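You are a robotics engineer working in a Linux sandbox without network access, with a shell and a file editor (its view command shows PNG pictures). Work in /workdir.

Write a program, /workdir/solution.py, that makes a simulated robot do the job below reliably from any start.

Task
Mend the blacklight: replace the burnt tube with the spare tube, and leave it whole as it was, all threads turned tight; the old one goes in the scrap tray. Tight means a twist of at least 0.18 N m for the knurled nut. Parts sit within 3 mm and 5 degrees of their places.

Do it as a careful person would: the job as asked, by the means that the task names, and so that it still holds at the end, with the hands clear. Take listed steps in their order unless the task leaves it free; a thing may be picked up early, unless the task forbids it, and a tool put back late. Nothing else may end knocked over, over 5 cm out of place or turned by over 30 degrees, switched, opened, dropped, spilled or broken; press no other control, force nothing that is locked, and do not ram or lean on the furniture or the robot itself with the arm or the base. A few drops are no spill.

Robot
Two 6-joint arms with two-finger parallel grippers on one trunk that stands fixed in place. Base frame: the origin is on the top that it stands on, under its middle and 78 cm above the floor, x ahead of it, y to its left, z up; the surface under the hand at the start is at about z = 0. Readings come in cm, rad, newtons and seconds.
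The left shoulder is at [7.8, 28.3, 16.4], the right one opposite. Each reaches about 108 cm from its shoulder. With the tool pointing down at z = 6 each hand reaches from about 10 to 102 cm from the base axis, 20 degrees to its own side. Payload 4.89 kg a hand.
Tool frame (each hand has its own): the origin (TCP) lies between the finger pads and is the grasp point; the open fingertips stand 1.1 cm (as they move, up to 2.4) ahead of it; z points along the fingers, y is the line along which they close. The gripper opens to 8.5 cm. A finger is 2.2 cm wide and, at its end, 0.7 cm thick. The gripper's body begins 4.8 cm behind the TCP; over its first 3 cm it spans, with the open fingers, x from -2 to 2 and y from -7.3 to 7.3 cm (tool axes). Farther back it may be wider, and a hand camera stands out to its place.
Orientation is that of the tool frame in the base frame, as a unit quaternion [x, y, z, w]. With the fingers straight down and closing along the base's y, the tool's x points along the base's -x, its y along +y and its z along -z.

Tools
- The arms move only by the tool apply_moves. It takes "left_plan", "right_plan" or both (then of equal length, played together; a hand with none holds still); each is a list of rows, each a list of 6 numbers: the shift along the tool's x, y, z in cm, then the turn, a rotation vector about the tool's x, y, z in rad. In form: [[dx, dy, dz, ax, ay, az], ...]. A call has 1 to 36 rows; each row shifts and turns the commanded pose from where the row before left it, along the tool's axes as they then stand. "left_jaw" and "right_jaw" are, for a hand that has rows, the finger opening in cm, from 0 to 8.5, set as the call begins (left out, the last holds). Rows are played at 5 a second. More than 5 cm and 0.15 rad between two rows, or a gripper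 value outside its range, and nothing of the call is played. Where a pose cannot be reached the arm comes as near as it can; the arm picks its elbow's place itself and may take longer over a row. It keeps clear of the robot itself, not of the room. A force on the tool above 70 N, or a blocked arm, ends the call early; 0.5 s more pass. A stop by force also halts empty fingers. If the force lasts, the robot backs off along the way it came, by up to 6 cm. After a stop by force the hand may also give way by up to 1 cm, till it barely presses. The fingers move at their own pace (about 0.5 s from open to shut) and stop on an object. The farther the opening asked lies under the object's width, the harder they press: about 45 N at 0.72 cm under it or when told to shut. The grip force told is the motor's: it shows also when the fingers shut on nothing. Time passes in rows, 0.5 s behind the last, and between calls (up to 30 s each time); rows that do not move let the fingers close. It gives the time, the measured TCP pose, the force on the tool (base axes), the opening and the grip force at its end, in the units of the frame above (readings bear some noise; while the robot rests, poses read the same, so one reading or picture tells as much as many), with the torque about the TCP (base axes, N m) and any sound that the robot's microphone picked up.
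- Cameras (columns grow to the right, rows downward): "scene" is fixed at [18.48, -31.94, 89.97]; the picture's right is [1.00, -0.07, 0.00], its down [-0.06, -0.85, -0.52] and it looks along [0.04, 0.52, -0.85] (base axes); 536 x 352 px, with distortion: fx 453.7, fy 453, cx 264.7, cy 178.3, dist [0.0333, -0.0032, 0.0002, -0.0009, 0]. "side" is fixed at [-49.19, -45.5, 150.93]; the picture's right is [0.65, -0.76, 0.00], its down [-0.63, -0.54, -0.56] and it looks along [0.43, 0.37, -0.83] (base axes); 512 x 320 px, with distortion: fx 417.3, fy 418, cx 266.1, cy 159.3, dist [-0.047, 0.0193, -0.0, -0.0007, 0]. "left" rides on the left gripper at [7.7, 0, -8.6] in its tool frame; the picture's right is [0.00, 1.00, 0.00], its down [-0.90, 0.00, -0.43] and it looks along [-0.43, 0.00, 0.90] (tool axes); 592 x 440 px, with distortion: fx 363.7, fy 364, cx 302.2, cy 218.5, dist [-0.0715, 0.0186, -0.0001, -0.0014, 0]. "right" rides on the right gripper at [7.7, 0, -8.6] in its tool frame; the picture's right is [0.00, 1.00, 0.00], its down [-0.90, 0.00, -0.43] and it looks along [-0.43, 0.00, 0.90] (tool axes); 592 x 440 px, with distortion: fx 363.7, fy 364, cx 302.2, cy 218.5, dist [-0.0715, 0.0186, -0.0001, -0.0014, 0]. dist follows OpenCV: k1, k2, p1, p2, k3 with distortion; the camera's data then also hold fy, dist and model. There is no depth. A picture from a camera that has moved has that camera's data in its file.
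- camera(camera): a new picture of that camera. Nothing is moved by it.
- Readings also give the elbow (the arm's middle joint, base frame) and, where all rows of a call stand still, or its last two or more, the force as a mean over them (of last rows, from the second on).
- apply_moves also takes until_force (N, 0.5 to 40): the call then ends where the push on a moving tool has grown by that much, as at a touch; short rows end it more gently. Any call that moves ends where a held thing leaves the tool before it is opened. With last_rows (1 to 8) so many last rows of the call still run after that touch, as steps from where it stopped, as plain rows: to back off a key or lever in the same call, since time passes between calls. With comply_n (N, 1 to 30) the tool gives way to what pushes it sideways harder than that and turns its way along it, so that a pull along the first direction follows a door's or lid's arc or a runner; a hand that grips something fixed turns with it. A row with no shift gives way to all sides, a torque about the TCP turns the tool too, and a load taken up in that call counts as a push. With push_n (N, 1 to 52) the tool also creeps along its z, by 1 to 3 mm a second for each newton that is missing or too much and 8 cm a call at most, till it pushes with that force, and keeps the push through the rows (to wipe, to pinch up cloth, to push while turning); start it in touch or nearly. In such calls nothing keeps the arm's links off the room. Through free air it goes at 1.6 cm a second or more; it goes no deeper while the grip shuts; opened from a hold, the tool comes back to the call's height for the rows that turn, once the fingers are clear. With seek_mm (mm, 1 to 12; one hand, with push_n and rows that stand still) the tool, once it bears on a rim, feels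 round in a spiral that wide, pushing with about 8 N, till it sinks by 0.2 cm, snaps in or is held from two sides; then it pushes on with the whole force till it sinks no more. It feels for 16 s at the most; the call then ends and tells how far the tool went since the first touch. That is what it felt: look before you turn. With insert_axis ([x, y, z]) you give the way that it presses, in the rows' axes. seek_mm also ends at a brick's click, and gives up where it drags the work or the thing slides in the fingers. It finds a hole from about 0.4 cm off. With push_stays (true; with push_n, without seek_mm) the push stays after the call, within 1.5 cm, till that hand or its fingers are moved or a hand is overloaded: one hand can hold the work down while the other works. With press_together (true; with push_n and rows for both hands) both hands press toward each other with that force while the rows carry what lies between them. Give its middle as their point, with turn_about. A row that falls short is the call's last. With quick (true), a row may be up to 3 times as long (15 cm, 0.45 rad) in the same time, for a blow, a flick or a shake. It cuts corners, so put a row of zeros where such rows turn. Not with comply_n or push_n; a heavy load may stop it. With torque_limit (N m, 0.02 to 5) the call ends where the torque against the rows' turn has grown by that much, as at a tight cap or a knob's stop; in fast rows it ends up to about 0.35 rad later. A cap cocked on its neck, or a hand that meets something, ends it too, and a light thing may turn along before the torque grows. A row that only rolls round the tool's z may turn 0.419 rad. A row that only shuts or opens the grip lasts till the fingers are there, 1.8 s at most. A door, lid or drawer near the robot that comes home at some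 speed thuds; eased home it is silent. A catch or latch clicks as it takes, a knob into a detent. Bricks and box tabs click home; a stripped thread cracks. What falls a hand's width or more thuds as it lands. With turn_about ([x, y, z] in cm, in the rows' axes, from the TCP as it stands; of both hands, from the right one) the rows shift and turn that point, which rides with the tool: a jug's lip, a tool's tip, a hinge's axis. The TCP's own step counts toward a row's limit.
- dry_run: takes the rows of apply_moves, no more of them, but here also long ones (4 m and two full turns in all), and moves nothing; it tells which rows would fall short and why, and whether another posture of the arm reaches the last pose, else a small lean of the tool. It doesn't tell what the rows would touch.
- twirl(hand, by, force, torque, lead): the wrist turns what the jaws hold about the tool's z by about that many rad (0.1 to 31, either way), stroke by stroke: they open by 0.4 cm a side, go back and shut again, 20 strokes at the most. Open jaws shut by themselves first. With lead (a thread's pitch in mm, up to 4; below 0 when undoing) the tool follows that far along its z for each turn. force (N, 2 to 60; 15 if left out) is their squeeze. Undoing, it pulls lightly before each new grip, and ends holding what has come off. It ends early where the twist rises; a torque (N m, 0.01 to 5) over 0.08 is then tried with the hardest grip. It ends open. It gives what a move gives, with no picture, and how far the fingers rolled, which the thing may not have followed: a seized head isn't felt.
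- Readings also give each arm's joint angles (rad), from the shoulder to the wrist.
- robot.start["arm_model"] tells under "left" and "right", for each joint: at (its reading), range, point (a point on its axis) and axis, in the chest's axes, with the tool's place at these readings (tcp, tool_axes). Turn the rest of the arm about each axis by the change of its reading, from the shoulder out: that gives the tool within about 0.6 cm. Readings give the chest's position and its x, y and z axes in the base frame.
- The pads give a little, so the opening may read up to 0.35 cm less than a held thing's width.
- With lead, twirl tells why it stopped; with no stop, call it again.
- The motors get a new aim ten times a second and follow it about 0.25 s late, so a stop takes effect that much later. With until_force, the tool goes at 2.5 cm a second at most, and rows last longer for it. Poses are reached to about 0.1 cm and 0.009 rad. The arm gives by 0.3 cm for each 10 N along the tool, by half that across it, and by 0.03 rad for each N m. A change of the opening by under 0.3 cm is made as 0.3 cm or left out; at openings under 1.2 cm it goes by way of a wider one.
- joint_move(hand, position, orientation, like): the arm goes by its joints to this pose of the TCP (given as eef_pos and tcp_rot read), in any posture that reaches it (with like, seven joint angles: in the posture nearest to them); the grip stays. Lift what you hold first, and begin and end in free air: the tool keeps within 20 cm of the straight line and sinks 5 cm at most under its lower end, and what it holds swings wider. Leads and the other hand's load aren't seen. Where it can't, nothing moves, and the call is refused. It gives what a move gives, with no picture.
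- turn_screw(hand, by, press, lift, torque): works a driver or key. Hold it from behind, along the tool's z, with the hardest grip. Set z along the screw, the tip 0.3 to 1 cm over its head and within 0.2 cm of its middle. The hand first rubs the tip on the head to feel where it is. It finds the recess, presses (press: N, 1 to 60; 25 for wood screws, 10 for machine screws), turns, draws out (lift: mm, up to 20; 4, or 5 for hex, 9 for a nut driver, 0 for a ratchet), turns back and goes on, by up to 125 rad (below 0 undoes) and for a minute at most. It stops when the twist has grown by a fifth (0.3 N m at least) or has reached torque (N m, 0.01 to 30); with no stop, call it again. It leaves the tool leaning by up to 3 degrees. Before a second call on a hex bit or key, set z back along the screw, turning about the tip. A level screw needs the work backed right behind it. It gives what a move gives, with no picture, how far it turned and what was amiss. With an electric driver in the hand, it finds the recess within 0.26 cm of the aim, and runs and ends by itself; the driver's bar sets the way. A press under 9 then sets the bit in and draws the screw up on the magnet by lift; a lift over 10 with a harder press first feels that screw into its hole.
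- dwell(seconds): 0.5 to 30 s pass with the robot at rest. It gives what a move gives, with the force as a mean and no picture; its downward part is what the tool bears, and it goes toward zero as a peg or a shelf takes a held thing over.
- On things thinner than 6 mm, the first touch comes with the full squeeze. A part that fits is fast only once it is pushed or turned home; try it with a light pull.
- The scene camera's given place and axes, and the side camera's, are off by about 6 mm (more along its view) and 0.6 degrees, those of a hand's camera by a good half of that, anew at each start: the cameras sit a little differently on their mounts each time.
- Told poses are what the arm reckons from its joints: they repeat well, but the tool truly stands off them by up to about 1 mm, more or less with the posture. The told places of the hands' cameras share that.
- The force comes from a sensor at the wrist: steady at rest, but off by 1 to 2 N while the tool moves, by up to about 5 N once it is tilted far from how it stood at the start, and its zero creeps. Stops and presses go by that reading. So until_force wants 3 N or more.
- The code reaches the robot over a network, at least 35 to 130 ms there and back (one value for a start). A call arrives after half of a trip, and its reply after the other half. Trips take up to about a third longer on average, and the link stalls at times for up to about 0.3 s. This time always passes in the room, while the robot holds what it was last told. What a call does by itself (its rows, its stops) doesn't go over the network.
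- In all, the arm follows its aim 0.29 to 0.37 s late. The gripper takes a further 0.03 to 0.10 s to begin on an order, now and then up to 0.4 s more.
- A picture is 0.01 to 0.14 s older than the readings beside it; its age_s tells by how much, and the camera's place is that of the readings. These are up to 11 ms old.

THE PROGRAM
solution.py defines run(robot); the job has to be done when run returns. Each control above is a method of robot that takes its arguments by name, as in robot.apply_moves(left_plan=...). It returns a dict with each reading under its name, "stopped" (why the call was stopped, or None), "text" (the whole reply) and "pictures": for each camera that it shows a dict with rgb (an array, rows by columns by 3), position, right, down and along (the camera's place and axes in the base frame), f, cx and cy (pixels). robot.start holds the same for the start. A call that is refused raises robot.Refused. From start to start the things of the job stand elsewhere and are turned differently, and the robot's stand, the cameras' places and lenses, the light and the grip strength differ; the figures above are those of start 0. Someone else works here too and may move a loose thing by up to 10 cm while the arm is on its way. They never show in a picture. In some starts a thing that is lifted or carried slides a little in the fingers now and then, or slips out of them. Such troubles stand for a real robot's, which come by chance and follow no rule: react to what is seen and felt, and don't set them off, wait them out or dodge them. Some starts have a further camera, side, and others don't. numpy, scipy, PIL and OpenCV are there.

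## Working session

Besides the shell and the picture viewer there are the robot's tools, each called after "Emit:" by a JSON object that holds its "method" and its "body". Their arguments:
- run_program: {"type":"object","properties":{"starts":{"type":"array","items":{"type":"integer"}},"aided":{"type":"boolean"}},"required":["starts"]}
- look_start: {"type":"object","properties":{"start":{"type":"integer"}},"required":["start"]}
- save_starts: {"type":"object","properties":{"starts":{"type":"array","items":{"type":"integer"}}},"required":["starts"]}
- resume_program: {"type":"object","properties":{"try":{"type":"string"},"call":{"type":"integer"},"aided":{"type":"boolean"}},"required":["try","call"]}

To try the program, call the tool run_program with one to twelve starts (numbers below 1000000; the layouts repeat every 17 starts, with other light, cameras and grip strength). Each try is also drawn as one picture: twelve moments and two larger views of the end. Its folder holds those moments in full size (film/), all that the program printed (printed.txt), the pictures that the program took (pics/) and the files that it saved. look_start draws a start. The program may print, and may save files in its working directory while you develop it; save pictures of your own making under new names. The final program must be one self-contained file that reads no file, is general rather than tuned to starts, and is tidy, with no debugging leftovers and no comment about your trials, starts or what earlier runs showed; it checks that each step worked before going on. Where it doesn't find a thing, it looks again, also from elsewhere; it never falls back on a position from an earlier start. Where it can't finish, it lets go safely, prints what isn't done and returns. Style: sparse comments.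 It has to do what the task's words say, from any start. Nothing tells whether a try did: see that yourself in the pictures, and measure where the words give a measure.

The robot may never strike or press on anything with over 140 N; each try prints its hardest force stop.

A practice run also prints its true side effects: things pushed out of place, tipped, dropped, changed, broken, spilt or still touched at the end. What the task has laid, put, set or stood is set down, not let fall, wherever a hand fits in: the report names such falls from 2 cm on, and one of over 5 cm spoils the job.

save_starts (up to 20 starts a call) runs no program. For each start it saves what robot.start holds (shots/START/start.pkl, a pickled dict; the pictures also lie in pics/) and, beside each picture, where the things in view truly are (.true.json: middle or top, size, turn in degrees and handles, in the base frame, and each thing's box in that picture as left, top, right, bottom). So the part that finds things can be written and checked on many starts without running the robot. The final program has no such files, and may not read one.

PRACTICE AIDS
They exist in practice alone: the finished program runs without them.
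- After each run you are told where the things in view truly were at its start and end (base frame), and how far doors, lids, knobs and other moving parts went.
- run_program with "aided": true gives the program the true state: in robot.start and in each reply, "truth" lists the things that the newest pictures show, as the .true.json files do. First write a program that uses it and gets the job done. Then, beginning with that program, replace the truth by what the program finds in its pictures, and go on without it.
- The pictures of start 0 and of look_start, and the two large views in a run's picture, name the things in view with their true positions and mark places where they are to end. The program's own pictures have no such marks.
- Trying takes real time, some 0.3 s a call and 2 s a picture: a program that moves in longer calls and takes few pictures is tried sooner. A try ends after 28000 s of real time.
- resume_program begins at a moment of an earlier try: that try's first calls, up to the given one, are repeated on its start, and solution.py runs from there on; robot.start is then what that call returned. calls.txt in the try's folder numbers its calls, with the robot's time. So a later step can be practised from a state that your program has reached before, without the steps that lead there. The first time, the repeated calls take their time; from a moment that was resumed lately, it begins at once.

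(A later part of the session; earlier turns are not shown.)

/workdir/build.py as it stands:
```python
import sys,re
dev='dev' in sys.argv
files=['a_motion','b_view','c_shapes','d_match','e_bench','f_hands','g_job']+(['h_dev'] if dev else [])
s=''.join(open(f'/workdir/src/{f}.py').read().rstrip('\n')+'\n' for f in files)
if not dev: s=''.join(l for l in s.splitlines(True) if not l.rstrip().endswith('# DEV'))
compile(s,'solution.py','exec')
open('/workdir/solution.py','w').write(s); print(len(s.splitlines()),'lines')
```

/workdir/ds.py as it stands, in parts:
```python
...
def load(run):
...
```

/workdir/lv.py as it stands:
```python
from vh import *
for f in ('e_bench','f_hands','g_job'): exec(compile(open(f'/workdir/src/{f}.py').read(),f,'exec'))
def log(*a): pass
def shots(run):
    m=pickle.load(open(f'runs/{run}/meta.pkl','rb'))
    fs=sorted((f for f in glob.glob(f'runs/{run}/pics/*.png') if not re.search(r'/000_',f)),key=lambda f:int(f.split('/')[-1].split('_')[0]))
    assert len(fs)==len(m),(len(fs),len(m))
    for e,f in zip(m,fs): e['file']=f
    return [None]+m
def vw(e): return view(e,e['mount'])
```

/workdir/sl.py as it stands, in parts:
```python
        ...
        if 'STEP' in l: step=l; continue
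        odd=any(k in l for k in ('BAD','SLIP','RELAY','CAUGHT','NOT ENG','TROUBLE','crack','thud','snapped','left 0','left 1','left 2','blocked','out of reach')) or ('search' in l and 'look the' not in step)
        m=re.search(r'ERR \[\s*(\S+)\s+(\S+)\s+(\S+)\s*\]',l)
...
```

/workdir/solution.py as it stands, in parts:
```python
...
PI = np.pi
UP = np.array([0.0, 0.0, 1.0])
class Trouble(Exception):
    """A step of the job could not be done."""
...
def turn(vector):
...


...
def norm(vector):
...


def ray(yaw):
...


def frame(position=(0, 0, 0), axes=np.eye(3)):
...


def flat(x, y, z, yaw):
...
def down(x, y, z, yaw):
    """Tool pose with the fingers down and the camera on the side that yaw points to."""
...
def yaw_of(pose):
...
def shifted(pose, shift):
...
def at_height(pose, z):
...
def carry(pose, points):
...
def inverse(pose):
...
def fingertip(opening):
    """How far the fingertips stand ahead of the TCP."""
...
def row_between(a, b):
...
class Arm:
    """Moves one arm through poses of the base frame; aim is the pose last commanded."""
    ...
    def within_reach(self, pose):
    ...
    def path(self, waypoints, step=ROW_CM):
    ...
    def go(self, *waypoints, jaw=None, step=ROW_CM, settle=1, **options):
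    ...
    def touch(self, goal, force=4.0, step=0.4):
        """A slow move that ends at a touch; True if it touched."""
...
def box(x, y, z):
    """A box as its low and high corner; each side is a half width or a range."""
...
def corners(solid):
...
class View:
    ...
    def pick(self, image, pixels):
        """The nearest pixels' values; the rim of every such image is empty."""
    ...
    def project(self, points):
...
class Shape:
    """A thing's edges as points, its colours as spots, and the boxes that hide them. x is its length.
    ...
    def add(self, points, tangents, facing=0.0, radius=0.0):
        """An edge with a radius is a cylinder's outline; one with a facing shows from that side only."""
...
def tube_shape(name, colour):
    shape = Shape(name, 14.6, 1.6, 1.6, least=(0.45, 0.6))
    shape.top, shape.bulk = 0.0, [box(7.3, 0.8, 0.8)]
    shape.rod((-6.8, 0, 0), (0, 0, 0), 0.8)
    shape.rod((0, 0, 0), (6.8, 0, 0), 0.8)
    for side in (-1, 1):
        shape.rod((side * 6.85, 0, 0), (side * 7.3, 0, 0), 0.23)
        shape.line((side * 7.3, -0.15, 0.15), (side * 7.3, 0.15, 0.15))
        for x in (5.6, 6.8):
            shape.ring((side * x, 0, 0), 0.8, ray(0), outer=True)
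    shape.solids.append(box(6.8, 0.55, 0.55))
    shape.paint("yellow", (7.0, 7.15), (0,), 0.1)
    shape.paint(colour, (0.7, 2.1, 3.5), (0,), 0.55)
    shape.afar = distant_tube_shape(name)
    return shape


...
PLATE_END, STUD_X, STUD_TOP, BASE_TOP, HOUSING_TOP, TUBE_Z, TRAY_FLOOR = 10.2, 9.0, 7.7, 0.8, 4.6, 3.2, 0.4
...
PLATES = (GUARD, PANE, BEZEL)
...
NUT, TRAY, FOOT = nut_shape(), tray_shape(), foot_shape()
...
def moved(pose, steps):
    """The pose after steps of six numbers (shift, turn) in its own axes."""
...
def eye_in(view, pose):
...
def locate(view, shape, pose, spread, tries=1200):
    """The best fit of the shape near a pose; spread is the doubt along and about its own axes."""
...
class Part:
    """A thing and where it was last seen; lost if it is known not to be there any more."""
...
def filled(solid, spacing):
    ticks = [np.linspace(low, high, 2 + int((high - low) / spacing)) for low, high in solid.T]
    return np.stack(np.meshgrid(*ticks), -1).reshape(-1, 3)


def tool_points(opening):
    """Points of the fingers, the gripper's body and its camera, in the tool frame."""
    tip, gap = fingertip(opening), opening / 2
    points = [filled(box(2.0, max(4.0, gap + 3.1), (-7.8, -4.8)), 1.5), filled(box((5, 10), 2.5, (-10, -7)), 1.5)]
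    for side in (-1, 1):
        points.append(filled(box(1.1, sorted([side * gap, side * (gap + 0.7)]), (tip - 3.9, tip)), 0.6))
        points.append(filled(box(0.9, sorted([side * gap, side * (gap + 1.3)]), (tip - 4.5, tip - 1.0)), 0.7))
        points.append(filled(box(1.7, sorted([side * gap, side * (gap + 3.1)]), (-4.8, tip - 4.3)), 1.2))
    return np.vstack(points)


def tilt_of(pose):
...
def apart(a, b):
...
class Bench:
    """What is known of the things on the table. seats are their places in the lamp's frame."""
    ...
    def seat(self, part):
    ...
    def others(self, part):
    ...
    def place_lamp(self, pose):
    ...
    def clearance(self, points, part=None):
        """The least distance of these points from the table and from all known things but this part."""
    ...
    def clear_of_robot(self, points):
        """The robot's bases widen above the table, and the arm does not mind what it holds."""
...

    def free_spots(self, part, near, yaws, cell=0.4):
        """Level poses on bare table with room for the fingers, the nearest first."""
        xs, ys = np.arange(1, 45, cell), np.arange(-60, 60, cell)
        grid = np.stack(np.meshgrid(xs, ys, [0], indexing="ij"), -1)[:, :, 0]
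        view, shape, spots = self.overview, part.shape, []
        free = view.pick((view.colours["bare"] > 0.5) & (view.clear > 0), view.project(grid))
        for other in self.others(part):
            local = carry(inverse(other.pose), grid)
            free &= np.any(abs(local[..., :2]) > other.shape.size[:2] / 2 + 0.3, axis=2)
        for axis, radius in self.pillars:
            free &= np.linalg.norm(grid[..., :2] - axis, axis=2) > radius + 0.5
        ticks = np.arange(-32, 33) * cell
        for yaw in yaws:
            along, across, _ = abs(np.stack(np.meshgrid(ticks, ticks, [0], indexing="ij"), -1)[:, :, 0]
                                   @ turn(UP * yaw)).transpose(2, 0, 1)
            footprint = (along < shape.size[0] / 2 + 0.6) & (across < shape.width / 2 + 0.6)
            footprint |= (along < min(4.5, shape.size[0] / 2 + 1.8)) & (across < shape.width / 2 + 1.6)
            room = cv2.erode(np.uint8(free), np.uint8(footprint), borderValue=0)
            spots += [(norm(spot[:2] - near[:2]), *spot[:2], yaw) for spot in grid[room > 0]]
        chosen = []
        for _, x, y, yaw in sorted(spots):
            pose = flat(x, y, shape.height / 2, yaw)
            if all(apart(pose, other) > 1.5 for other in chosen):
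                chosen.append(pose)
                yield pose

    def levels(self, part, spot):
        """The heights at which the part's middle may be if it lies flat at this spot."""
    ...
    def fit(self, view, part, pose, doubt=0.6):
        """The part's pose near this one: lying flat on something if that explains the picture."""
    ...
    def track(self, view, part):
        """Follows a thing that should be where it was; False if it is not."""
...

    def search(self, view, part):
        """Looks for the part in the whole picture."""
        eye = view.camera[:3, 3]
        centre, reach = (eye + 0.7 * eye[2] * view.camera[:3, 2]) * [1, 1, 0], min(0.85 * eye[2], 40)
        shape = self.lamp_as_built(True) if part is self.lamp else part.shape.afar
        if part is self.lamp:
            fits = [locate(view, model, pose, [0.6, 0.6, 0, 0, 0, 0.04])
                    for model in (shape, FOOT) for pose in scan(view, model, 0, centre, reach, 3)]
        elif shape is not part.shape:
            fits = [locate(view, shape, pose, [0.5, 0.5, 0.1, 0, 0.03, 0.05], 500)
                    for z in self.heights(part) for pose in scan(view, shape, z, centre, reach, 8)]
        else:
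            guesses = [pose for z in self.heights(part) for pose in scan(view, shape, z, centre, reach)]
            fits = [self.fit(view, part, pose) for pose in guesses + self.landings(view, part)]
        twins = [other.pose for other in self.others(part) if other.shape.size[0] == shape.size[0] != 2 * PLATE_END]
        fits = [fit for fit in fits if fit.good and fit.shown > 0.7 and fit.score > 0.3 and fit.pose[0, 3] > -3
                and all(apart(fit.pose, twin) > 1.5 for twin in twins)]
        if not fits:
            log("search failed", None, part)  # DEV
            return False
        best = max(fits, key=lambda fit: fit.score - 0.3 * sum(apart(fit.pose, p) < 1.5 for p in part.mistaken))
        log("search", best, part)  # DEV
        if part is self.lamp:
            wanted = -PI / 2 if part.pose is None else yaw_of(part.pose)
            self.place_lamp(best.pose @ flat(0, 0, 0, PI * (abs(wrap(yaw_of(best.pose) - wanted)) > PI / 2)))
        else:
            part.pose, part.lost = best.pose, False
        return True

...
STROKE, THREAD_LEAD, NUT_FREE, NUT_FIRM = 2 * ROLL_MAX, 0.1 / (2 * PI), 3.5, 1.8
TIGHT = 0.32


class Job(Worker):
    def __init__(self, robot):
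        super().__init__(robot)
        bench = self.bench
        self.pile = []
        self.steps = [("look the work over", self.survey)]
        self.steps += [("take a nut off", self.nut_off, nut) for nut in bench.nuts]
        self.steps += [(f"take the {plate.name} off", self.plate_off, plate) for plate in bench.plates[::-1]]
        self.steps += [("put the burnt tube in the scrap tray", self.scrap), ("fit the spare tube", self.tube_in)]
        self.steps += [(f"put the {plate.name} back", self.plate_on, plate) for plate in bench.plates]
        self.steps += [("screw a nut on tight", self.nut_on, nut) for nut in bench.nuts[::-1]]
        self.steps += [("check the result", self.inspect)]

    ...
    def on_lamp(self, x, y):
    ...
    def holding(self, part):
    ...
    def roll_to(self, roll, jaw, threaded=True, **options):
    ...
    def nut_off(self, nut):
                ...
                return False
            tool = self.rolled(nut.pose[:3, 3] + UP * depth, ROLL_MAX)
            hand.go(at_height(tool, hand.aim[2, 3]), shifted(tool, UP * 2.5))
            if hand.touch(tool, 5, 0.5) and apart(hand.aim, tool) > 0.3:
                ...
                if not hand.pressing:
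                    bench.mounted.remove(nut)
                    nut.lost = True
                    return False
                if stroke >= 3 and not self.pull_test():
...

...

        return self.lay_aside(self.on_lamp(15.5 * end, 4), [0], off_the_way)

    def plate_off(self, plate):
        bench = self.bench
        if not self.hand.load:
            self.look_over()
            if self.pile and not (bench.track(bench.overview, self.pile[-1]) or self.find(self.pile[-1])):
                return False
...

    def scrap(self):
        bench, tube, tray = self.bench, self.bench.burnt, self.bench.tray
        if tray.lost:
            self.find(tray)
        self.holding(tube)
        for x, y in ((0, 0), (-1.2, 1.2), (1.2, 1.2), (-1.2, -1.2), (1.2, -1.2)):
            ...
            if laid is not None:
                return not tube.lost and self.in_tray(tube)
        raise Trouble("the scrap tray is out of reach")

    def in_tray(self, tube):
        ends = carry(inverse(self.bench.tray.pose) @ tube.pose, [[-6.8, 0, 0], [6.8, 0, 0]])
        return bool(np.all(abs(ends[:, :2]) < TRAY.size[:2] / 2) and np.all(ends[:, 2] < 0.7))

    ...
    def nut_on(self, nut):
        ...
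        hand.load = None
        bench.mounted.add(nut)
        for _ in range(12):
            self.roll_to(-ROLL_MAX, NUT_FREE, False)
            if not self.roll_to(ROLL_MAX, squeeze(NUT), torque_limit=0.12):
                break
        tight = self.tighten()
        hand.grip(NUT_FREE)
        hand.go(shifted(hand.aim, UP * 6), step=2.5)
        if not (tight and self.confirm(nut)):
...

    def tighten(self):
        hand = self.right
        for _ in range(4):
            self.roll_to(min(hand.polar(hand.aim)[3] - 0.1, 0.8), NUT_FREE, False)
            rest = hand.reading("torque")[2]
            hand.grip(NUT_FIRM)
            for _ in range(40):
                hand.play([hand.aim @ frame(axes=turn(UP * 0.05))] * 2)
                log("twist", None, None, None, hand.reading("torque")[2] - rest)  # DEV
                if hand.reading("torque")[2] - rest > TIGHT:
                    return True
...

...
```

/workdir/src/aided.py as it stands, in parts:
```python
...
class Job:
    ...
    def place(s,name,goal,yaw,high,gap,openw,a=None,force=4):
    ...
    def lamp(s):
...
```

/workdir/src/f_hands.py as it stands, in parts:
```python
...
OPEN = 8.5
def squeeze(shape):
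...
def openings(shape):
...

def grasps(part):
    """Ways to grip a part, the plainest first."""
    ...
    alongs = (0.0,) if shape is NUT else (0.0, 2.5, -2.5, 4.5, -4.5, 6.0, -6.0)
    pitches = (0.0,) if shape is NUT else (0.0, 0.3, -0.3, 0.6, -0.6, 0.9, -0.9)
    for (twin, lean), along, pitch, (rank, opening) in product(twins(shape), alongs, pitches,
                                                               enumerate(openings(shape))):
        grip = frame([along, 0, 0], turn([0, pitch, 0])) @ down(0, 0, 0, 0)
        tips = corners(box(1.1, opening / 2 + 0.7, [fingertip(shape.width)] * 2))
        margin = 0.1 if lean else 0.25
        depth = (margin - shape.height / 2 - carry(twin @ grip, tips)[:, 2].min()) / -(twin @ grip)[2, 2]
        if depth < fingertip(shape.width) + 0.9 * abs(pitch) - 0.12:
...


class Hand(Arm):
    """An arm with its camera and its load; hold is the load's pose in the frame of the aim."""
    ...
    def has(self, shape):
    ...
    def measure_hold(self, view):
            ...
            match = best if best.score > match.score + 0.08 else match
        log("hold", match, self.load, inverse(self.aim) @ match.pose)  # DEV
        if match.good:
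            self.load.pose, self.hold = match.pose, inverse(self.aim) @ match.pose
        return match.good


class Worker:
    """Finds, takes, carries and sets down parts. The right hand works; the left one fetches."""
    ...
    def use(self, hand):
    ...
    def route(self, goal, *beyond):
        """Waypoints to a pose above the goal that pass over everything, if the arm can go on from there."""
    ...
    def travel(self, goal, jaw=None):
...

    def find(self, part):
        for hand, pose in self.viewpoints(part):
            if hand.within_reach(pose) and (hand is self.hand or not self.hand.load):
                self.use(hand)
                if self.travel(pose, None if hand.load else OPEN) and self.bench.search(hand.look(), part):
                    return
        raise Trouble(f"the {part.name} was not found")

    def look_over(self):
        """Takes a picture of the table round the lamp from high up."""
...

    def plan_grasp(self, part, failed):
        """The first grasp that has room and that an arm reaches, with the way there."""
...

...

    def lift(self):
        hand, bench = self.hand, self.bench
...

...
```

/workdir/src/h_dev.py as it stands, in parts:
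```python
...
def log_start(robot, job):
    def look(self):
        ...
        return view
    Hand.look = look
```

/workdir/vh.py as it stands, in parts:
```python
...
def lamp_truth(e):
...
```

```bash
cd /workdir && cp -r src src_015 && python3 - <<'E'
import re
def sub(f,a,b,n=1):
    s=open(f'src/{f}.py').read(); assert s.count(a)>=1,(f,a); open(f'src/{f}.py','w').write(s.replace(a,b) if n==0 else s.replace(a,b,n))

# thresholds
sub('c_shapes','shape = Shape(name, 14.6, 1.6, 1.6, least=(0.45, 0.6))','shape = Shape(name, 14.6, 1.6, 1.6, least=(0.45, 0.52))')

# finger model
sub('e_bench','''    ticks = [np.linspace(low, high, 2 + int((high - low) / spacing)) for low, high in solid.T]
''','''    ticks = map(np.linspace, *solid, np.ceil((solid[1] - solid[0]) / spacing).astype(int) + 1)
''')
sub('e_bench','''(tip - 3.9, tip)), 0.6))
        points.append(filled(box(0.9, sorted([side * gap, side * (gap + 1.3)]), (tip - 4.5, tip - 1.0)), 0.7))''','''(tip - 3.9, tip)), [1.1, 0.35, 1]))
        points.append(filled(box(0.9, sorted([side * gap, side * (gap + 1.4)]), (tip - 4.5, tip - 0.6)), [2, 0.35, 1]))''')

sub('e_bench','''    def free_spots(self, part, near, yaws, cell=0.4):''','''    def sunk(self, part, pose):
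        """How deep the part would stick in what is under it; below 0 if it would float."""
        points = carry(pose, filled(box(*(part.shape.size[:2] / 2 - 0.35), [-part.shape.height / 2] * 2), 0.35))
        ground = np.zeros(len(points))
        for other in self.others(part):
            local = carry(inverse(other.pose), points)[:, :2]
            for low, high in other.shape.bulk:
                if norm((high - low)[:2]) > 1:
                    over = np.all((local > low[:2]) & (local < high[:2]), axis=1)
                    ground[over] = np.maximum(ground[over], other.pose[2, 3] + high[2])
        return (ground - points[:, 2]).max()

    def bare(self, points):
        """Where the overview shows bare table."""
        view = self.overview
        return view.pick((view.colours["bare"] > 0.5) & (view.clear > 0), view.project(points * [1, 1, 0]))

    def taken(self, points, margin, part=None):
        """Where known things but this part stand."""
        return np.any([np.all(abs(carry(inverse(other.pose), points)[..., :2]) < other.shape.size[:2] / 2 + margin, -1)
                       for other in self.others(part)], 0)

    def free_spots(self, part, near, yaws, cell=0.4):''')
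sub('e_bench','''        view, shape, spots = self.overview, part.shape, []
        free = view.pick((view.colours["bare"] > 0.5) & (view.clear > 0), view.project(grid))
        for other in self.others(part):
            local = carry(inverse(other.pose), grid)
            free &= np.any(abs(local[..., :2]) > other.shape.size[:2] / 2 + 0.3, axis=2)
''','''        shape, spots = part.shape, []
        free = self.bare(grid) & ~self.taken(grid, 0.3, part)
''')
sub('e_bench','''    def search(self, view, part):''','''    def refresh(self, view, dragged):
        """Follows the loose things that a dragged part may have pushed; a pile moves as one."""
        loose = [part for part in self.others(dragged) if part in (*self.plates, *self.nuts)
                 and part not in self.mounted and apart(part.pose, dragged.pose) < 22]
        while loose:
            top = max(loose, key=lambda part: part.pose[2, 3])
            pile = [part for part in loose if norm(part.pose[:2, 3] - top.pose[:2, 3]) < 1]
            match = locate(view, top.shape, top.pose, [1.2, 1.2, 0, 0, 0, 0.1 * (top.shape is not NUT)], 2500)
            log("refresh", match, top)  # DEV
            change = match.pose @ inverse(top.pose) if match.good else np.eye(4)
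            for part in pile:
                part.pose = change @ part.pose
                loose.remove(part)

    def credit(self, view, part, match):
        """How far a match found by searching is to be believed; not at all below 0.3."""
        pose, shape = match.pose, part.shape
        twins = [other.pose for other in self.others(part) if other.shape.size[0] == shape.size[0] != 2 * PLATE_END]
        if not match.good or match.shown < 0.7 or pose[0, 3] < -3 or any(apart(pose, twin) < 1.5 for twin in twins):
            return 0.0
        if shape not in PLATES:
            return match.score
        eye = eye_in(view, pose)
        return (match.score - 0.15 * min(abs(self.sunk(part, pose)), 1.5)) * (eye[2] > 0.4 * norm(eye))

    def search(self, view, part):''')
sub('e_bench','''        twins = [other.pose for other in self.others(part) if other.shape.size[0] == shape.size[0] != 2 * PLATE_END]
        fits = [fit for fit in fits if fit.good and fit.shown > 0.7 and fit.score > 0.3 and fit.pose[0, 3] > -3
                and all(apart(fit.pose, twin) > 1.5 for twin in twins)]
''','''        fits = [fit._replace(score=self.credit(view, part, fit)) for fit in fits]
        fits = [fit for fit in fits if fit.score > 0.3]
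''')

# grasps
sub('f_hands','''    pitches = (0.0,) if shape is NUT else (0.0, 0.3, -0.3, 0.6, -0.6, 0.9, -0.9)
    for (twin, lean), along, pitch, (rank, opening) in product(twins(shape), alongs, pitches,
                                                               enumerate(openings(shape))):
        grip = frame([along, 0, 0], turn([0, pitch, 0])) @ down(0, 0, 0, 0)
        tips = corners(box(1.1, opening / 2 + 0.7, [fingertip(shape.width)] * 2))
        margin = 0.1 if lean else 0.25
''','''    pitches = (0.0, 0.3, -0.3) if shape is NUT else (0.0, 0.3, -0.3, 0.6, -0.6, 0.9, -0.9)
    for (twin, lean), along, pitch, (rank, opening) in product(twins(shape), alongs, pitches,
                                                               enumerate(openings(shape))):
        grip = frame([along, 0, 0], turn([0, pitch, 0])) @ down(0, 0, 0, 0)
        tips = corners(box(1.1, opening / 2 + 0.7, [fingertip(shape.width)] * 2))
        margin = 0.1 if lean else 0.25 + 0.6 * min(abs(part.pose[2, 1]), 0.3) * (shape in PLATES)
''')
sub('f_hands','''        log("hold", match, self.load, inverse(self.aim) @ match.pose)  # DEV
        if match.good:
            self.load.pose, self.hold = match.pose, inverse(self.aim) @ match.pose
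        return match.good
''','''        match = match._replace(good=match.edges > 0.7 * shape.least[0] and match.colour > 0.8 * shape.least[1])
        log("hold", match, self.load, inverse(self.aim) @ match.pose)  # DEV
        if match.good:
            self.load.pose, self.hold = match.pose, inverse(self.aim) @ match.pose
        return match.good
''')
s=open('src/f_hands.py').read()
a=s.index('    def plan_grasp('); b=s.index('    def lift(self)')
s=s[:a]+'''    def has_room(self, part, tool, opening):
        points = tool_points(opening)
        return all(self.bench.clearance(carry(tool, points - UP * back), part) > 0.05 for back in (0, 2, 4))

    def plan_grasp(self, part, failed):
        """The first grasp that has room and that an arm reaches, with the way there."""
        options, ruled_out = grasps(part), [grasp.tool for grasp in failed]
        for (low, high), hand in product(((0, 1.3), (1.3, 2.6), (2.6, 9)), (self.right, self.left)):
            if hand is self.left and part.pose[1, 3] < 20:
                continue
            out_of_reach = []
            for grasp in options:
                if (low <= grasp.cost < high and hand.within_reach(grasp.tool)
                        and not any(alike(grasp.tool, tool) for tool in ruled_out + out_of_reach)
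                        and self.has_room(part, grasp.tool, grasp.opening)):
                    self.use(hand)
                    hover = grasp.tool @ frame(-UP * 7)
                    hover = hover if tilt_of(grasp.tool) < PI - 0.1 else at_height(hover, max(14, hover[2, 3]))
                    ways = self.route(hover, grasp.tool)
                    if ways:
                        return grasp, [*ways, hover]
                    out_of_reach.append(grasp.tool)
        return None, None

    def take(self, part):
        """Ends with the part in a hand, lifted off its place."""
        bench, failed = self.bench, []
        for _ in range(12):
            if part in bench.mounted and bench.lamp.lost:
                self.find(bench.lamp)
            if part.lost:
                self.find(part)
            planned = part.pose
            grasp, ways = self.plan_grasp(part, failed)
            hand = self.hand
            if not grasp:
                log("NO GRASP", None, part)  # DEV
                self.work_free(part)
                failed = []
                continue
            log("grasp", None, part, None, hand.name, grasp.cost, grasp.opening, grasp.hold[:3, 3])  # DEV
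            if not hand.go(*ways, jaw=grasp.opening):
                failed.append(grasp)
            elif not bench.track(hand.look(), part):
                part.mistaken.append(planned)
            elif apart(planned, part.pose) < 1.5 and tilt_of(inverse(planned) @ part.pose) < 0.12:
                tool = part.pose @ inverse(planned) @ grasp.tool
                if not self.has_room(part, tool, grasp.opening - 0.2):
                    continue
                hand.go(tool @ inverse(grasp.tool) @ hand.aim, tool @ frame(-UP * 3))
                hand.touch(tool, 5, 0.4)
                if apart(hand.aim, tool) < 0.3:
                    hand.grip(squeeze(part.shape))
                    if hand.has(part.shape):
                        hand.load, hand.hold, part.mistaken = part, inverse(hand.aim) @ tool @ grasp.hold, []
                        return self.lift()
                    hand.grip(grasp.opening)
                log("MISSED", None, part)  # DEV
                failed.append(grasp)
                hand.go(ways[-1])
                bench.track(hand.look(), part)
        raise Trouble(f"the {part.name} could not be gripped")

    def drags(self, part):
        """Ways to drag a plate that leans or is hemmed in to where it can be gripped: (shift, spot to press)."""
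        bench, pose, shape = self.bench, part.pose, part.shape
        along, across, slope = ray(yaw_of(pose)), ray(yaw_of(pose) + PI / 2), np.arcsin(pose[2, 1])
        options = []
        if abs(slope) > 0.4:
            options.append((0, -np.sign(slope) * across * (shape.width * (1 - np.cos(slope)) / 2 + 1.2), 0.0))
        area = filled(box(*shape.size[:2] / 2, 0), 1.0)
        for side, length in product((-1, 1), (2, 3, 4.5, 6.5, 8.5, 11)):
            spot = pose[:3, 3] + side * length * across
            level = flat(*spot[:2], bench.levels(part, spot)[-1], yaw_of(pose))
            for goal, end in ((level, 0.0), (shifted(pose, side * length * along), side * (PLATE_END - 1.7))):
                shift, points = (goal[:3, 3] - pose[:3, 3]) * [1, 1, 0], carry(goal, area)
                blocked = goal[2, 3] > pose[2, 3] + 0.3 or bench.sunk(part, goal) > max(bench.sunk(part, pose), 0) + 0.3
                unknown = np.mean(~bench.bare(points) & ~bench.taken(points, 1.5))
                there = Part(shape, goal)
                if not blocked and bench.clear_of_robot(points + 3 * UP) and any(
                        self.has_room(part, grasp.tool, grasp.opening + 0.5) for grasp in grasps(there)[:60]):
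                    options.append((length + 40 * unknown, shift, end))
        return [(shift, carry(pose, [end, 0, shape.top])) for _, shift, end in sorted(options, key=lambda o: o[0])]

    def work_free(self, part):
        """For a part that offers no grip: drags it with the shut fingers, or has it looked for again."""
        bench, hand, planned = self.bench, self.right, part.pose
        if part in bench.mounted:
            bench.lamp.lost = True
            return
        self.look_over()
        part.lost = True
        for shift, spot in self.drags(part) if part in bench.plates else ():
            tools = [down(*spot + UP * (fingertip(0) + 0.1), yaw_of(planned) + k * PI / 2) for k in range(4)]
            for tool in sorted(tools, key=unease):
                if self.has_room(part, tool, 0) and self.route(at_height(tool, 16), tool, shifted(tool, shift)):
                    self.travel(at_height(tool, 16), OPEN)
                    if bench.track(hand.look(), part) and apart(planned, part.pose) < 1.5:
                        self.drag(part, shifted(tool, part.pose[:3, 3] - planned[:3, 3]), shift)
                    return
        part.mistaken.append(planned)

    def drag(self, part, tool, shift):
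        hand = self.hand
        log("DRAG", None, part, None, shift)  # DEV
        hand.go(at_height(tool, hand.aim[2, 3]), shifted(tool, UP * 3), jaw=0)
        hand.touch(shifted(tool, -UP * 1.5), 3, 0.3)
        hand.play(hand.path([shifted(hand.aim, shift)], norm(shift) / 30), push_n=7)
        hand.aim = down(*hand.pose[:3, 3], yaw_of(hand.aim))
        hand.go(at_height(hand.aim, 16))
        part.pose, part.lost = shifted(part.pose, shift), True
        self.bench.refresh(self.find(part), part)

'''+s[b:]
s=s.replace('''                if self.travel(pose, None if hand.load else OPEN) and self.bench.search(hand.look(), part):
                    return
''','''                if self.travel(pose, None if hand.load else OPEN):
                    view = hand.look()
                    if self.bench.search(view, part):
                        return view
''')
s=s.replace('''    def find(self, part):
''','''    def find(self, part):
        """Looks for the part till it is found; gives the picture that shows it."""
''')
s=s.replace('''def grasps(part):''','''def alike(a, b):
    return apart(a, b) < 0.4 and norm(a[:3, :3] - b[:3, :3]) < 0.05


def grasps(part):''')
open('src/f_hands.py','w').write(s)

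# job
sub('g_job','        self.pile = []\n','        self.pile, self.nut_grips = [], {}\n')
sub('g_job','''            bench.mounted.remove(nut)
            hand.load, hand.hold = nut, inverse(down(0, 0, depth, 0))''','''            bench.mounted.remove(nut)
            self.nut_grips[nut] = tool[:3, 3]
            hand.load, hand.hold = nut, inverse(down(0, 0, depth, 0))''')
sub('g_job','self.on_lamp(15.5 * end, 4)','self.on_lamp(15.5 * end, -1)')
sub('g_job','''        if tray.lost:
            self.find(tray)
        self.holding(tube)''','''        if not self.hand.load:
            self.find(tray)
        self.holding(tube)''')
sub('g_job','''                return not tube.lost and self.in_tray(tube)
''','''                return not self.hand.load and self.is_scrapped()
''')
sub('g_job','''    def in_tray(self, tube):
        ends = carry(inverse(self.bench.tray.pose) @ tube.pose, [[-6.8, 0, 0], [6.8, 0, 0]])
''','''    def is_scrapped(self):
        bench, tube = self.bench, self.bench.burnt
        if not bench.track(self.find(bench.tray), tube):
            self.find(tube)
        ends = carry(inverse(bench.tray.pose) @ tube.pose, [[-6.8, 0, 0], [6.8, 0, 0]])
''')
sub('g_job','''        bench.mounted.add(nut)
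        for _ in range(12):
''','''        bench.mounted.add(nut)
        # Gripping the nut draws the lamp along, so it is gripped just where it was undone.
        offset = self.nut_grips.get(nut, hand.aim[:3, 3]) + UP * 0.5 - hand.aim[:3, 3]
        if norm(offset[:2]) < 0.4:
            hand.grip(NUT_FREE)
            hand.go(shifted(hand.aim, offset * [1, 1, nut in self.nut_grips]), settle=0)
        for _ in range(12):
''')
sub('g_job','''        for _ in range(4):
            self.roll_to(min(''','''        for wanted in TIGHT:
            self.roll_to(min(''')
sub('g_job','''            for _ in range(40):
                hand.play([hand.aim @ frame(axes=turn(UP * 0.05))] * 2)''','''            for _ in range(24):
                hand.play([hand.aim @ frame(axes=turn(UP * 0.05))] * 2)''')
sub('g_job','rest > TIGHT:','rest > wanted:')
sub('g_job','TIGHT = 0.32\n','TIGHT = (0.32, 0.3, 0.27, 0.25, 0.23)  # N m, asked of each new grip; the fingers slip at about this\n')
open('src/h_dev.py','a').write('''

def _fuzz(robot, job):
    rng = np.random.default_rng(int(abs(robot.start["pictures"]["scene"]["position"][0]) * 1e4) + FUZZ_SEED)
    plain, done = Hand.play, set()

    def play(self, poses, jaw=None, **options):
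        part = self.load
        key = (part, len(job.steps))
        if part and norm((poses[-1][:2, 3] - self.aim[:2, 3])) > 4 and key not in done:
            done.add(key)
            if rng.random() < FUZZ["plate" if part.shape in PLATES else "nut" if part.shape is NUT else "tube"]:
                P = [self.aim] + poses
                d = np.cumsum([0] + [norm(b[:2, 3] - a[:2, 3]) for a, b in zip(P, P[1:])])
                s = rng.uniform(0.02, 0.98) * d[-1]
                k = int(np.searchsorted(d, s))
                t = (s - d[k - 1]) / (d[k] - d[k - 1])
                mid = moved(P[k - 1], t * np.array(row_between(P[k - 1], P[k])))
                Arm.play(self, P[1:k] + [mid])
                log("FUZZ DROP", None, part, None, (mid @ self.hold)[:3, 3], s, d[-1])
                Arm.play(self, [mid], part.shape.width + 1.0)
                ahead = shifted(mid, (poses[-1][:3, 3] - mid[:3, 3]) * [1, 1, 0] * min(1, rng.uniform(1, 4) / (d[-1] - s + 0.01)))
                return plain(self, [ahead], squeeze(part.shape))
        return plain(self, poses, jaw, **options)
    Hand.play = play
''')
sub('h_dev','    Hand.look = look\n','    Hand.look = look\n    if FUZZ:\n        _fuzz(robot, job)\n')
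s=open('build.py').read()
s=s.replace("if not dev:","if dev: s+='\\nFUZZ, FUZZ_SEED = %s, %d\\n'%next(((dict(zip(('plate','nut','tube'),map(float,a[5:].split(',')[:3]))),int(a.split(',')[3])) for a in sys.argv if a.startswith('fuzz=')),(None,0))\nif not dev:")
open('build.py','w').write(s)
s=open('sl.py').read().replace("'BAD','SLIP',","'BAD','SLIP','FUZZ','DRAG','NO GRASP','MISSED','refresh',")
open('sl.py','w').write(s)
E
python3 build.py dev fuzz=0.6,0.3,0.3,1; tail -2 solution.py
cat > t17.py <<'E'
from lv import *
import time
def bench_at(e):
    b=Bench([np.array([6,-42,0]),np.array([6,42,0])]); b.mounted-={*b.nuts,b.plates[2]}; b.place_lamp(lamp_truth(e)); return b
for run,n,guess in (('015_start11',25,flat(18,0,9,-PI/2)),('015_start0',23,flat(27.7,20,9,-PI/2))):
    S=shots(run); e=S[n]; b=bench_at(e); p=b.plates[2]; p.pose=guess
    t=time.time(); print(b.search(vw(e),p),p.pose[:3,3],np.degrees(tilt_of(p.pose)),b.sunk(p,p.pose),time.time()-t)
w=Worker.__new__(Worker); w.bench=b; b.overview=vw(S[22])
t=time.time(); print(w.drags(p),time.time()-t)
b.mounted-=set(b.plates)
for q in b.plates: q.lost=True
b.burnt.pose=b.seat(b.burnt)
print([(round(g.cost,2),g.opening,w.has_room(b.burnt,g.tool,g.opening),w.has_room(b.burnt,g.tool,g.opening-.2)) for g in grasps(b.burnt)[:8]],len(tool_points(2)))
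E
python3 t17.py
```

```text
1799 lines

FUZZ, FUZZ_SEED = {'plate': 0.6, 'nut': 0.3, 'tube': 0.3}, 1
True [18.103 -0.     6.7  ] 8.537736462515939e-07 0.0 6.3806867599487305
True [24.108 19.539  0.912] 15.637045647016881 0.00085390770840299 2.5191233158111572
[(array([ 3.   , -0.047, -0.   ]), array([24.215, 19.536,  1.297])), (array([ 4.499, -0.07 , -0.   ]), array([24.215, 19.536,  1.297])), (array([ 6.499, -0.101, -0.   ]), array([24.215, 19.536,  1.297])), (array([ 8.499, -0.133, -0.   ]), array([24.215, 19.536,  1.297])), (array([10.999, -0.172, -0.   ]), array([24.215, 19.536,  1.297]))] 0.2009134292602539
[(0.0, 3.4, False, False), (0.2, 2.4, False, False), (0.31, 3.4, False, False), (0.39, 3.4, False, False), (0.4, 1.9, True, True), (np.float64(0.49), 3.4, False, False), (np.float64(0.49), 3.4, False, False), (0.5, 3.4, False, False)] 477
```

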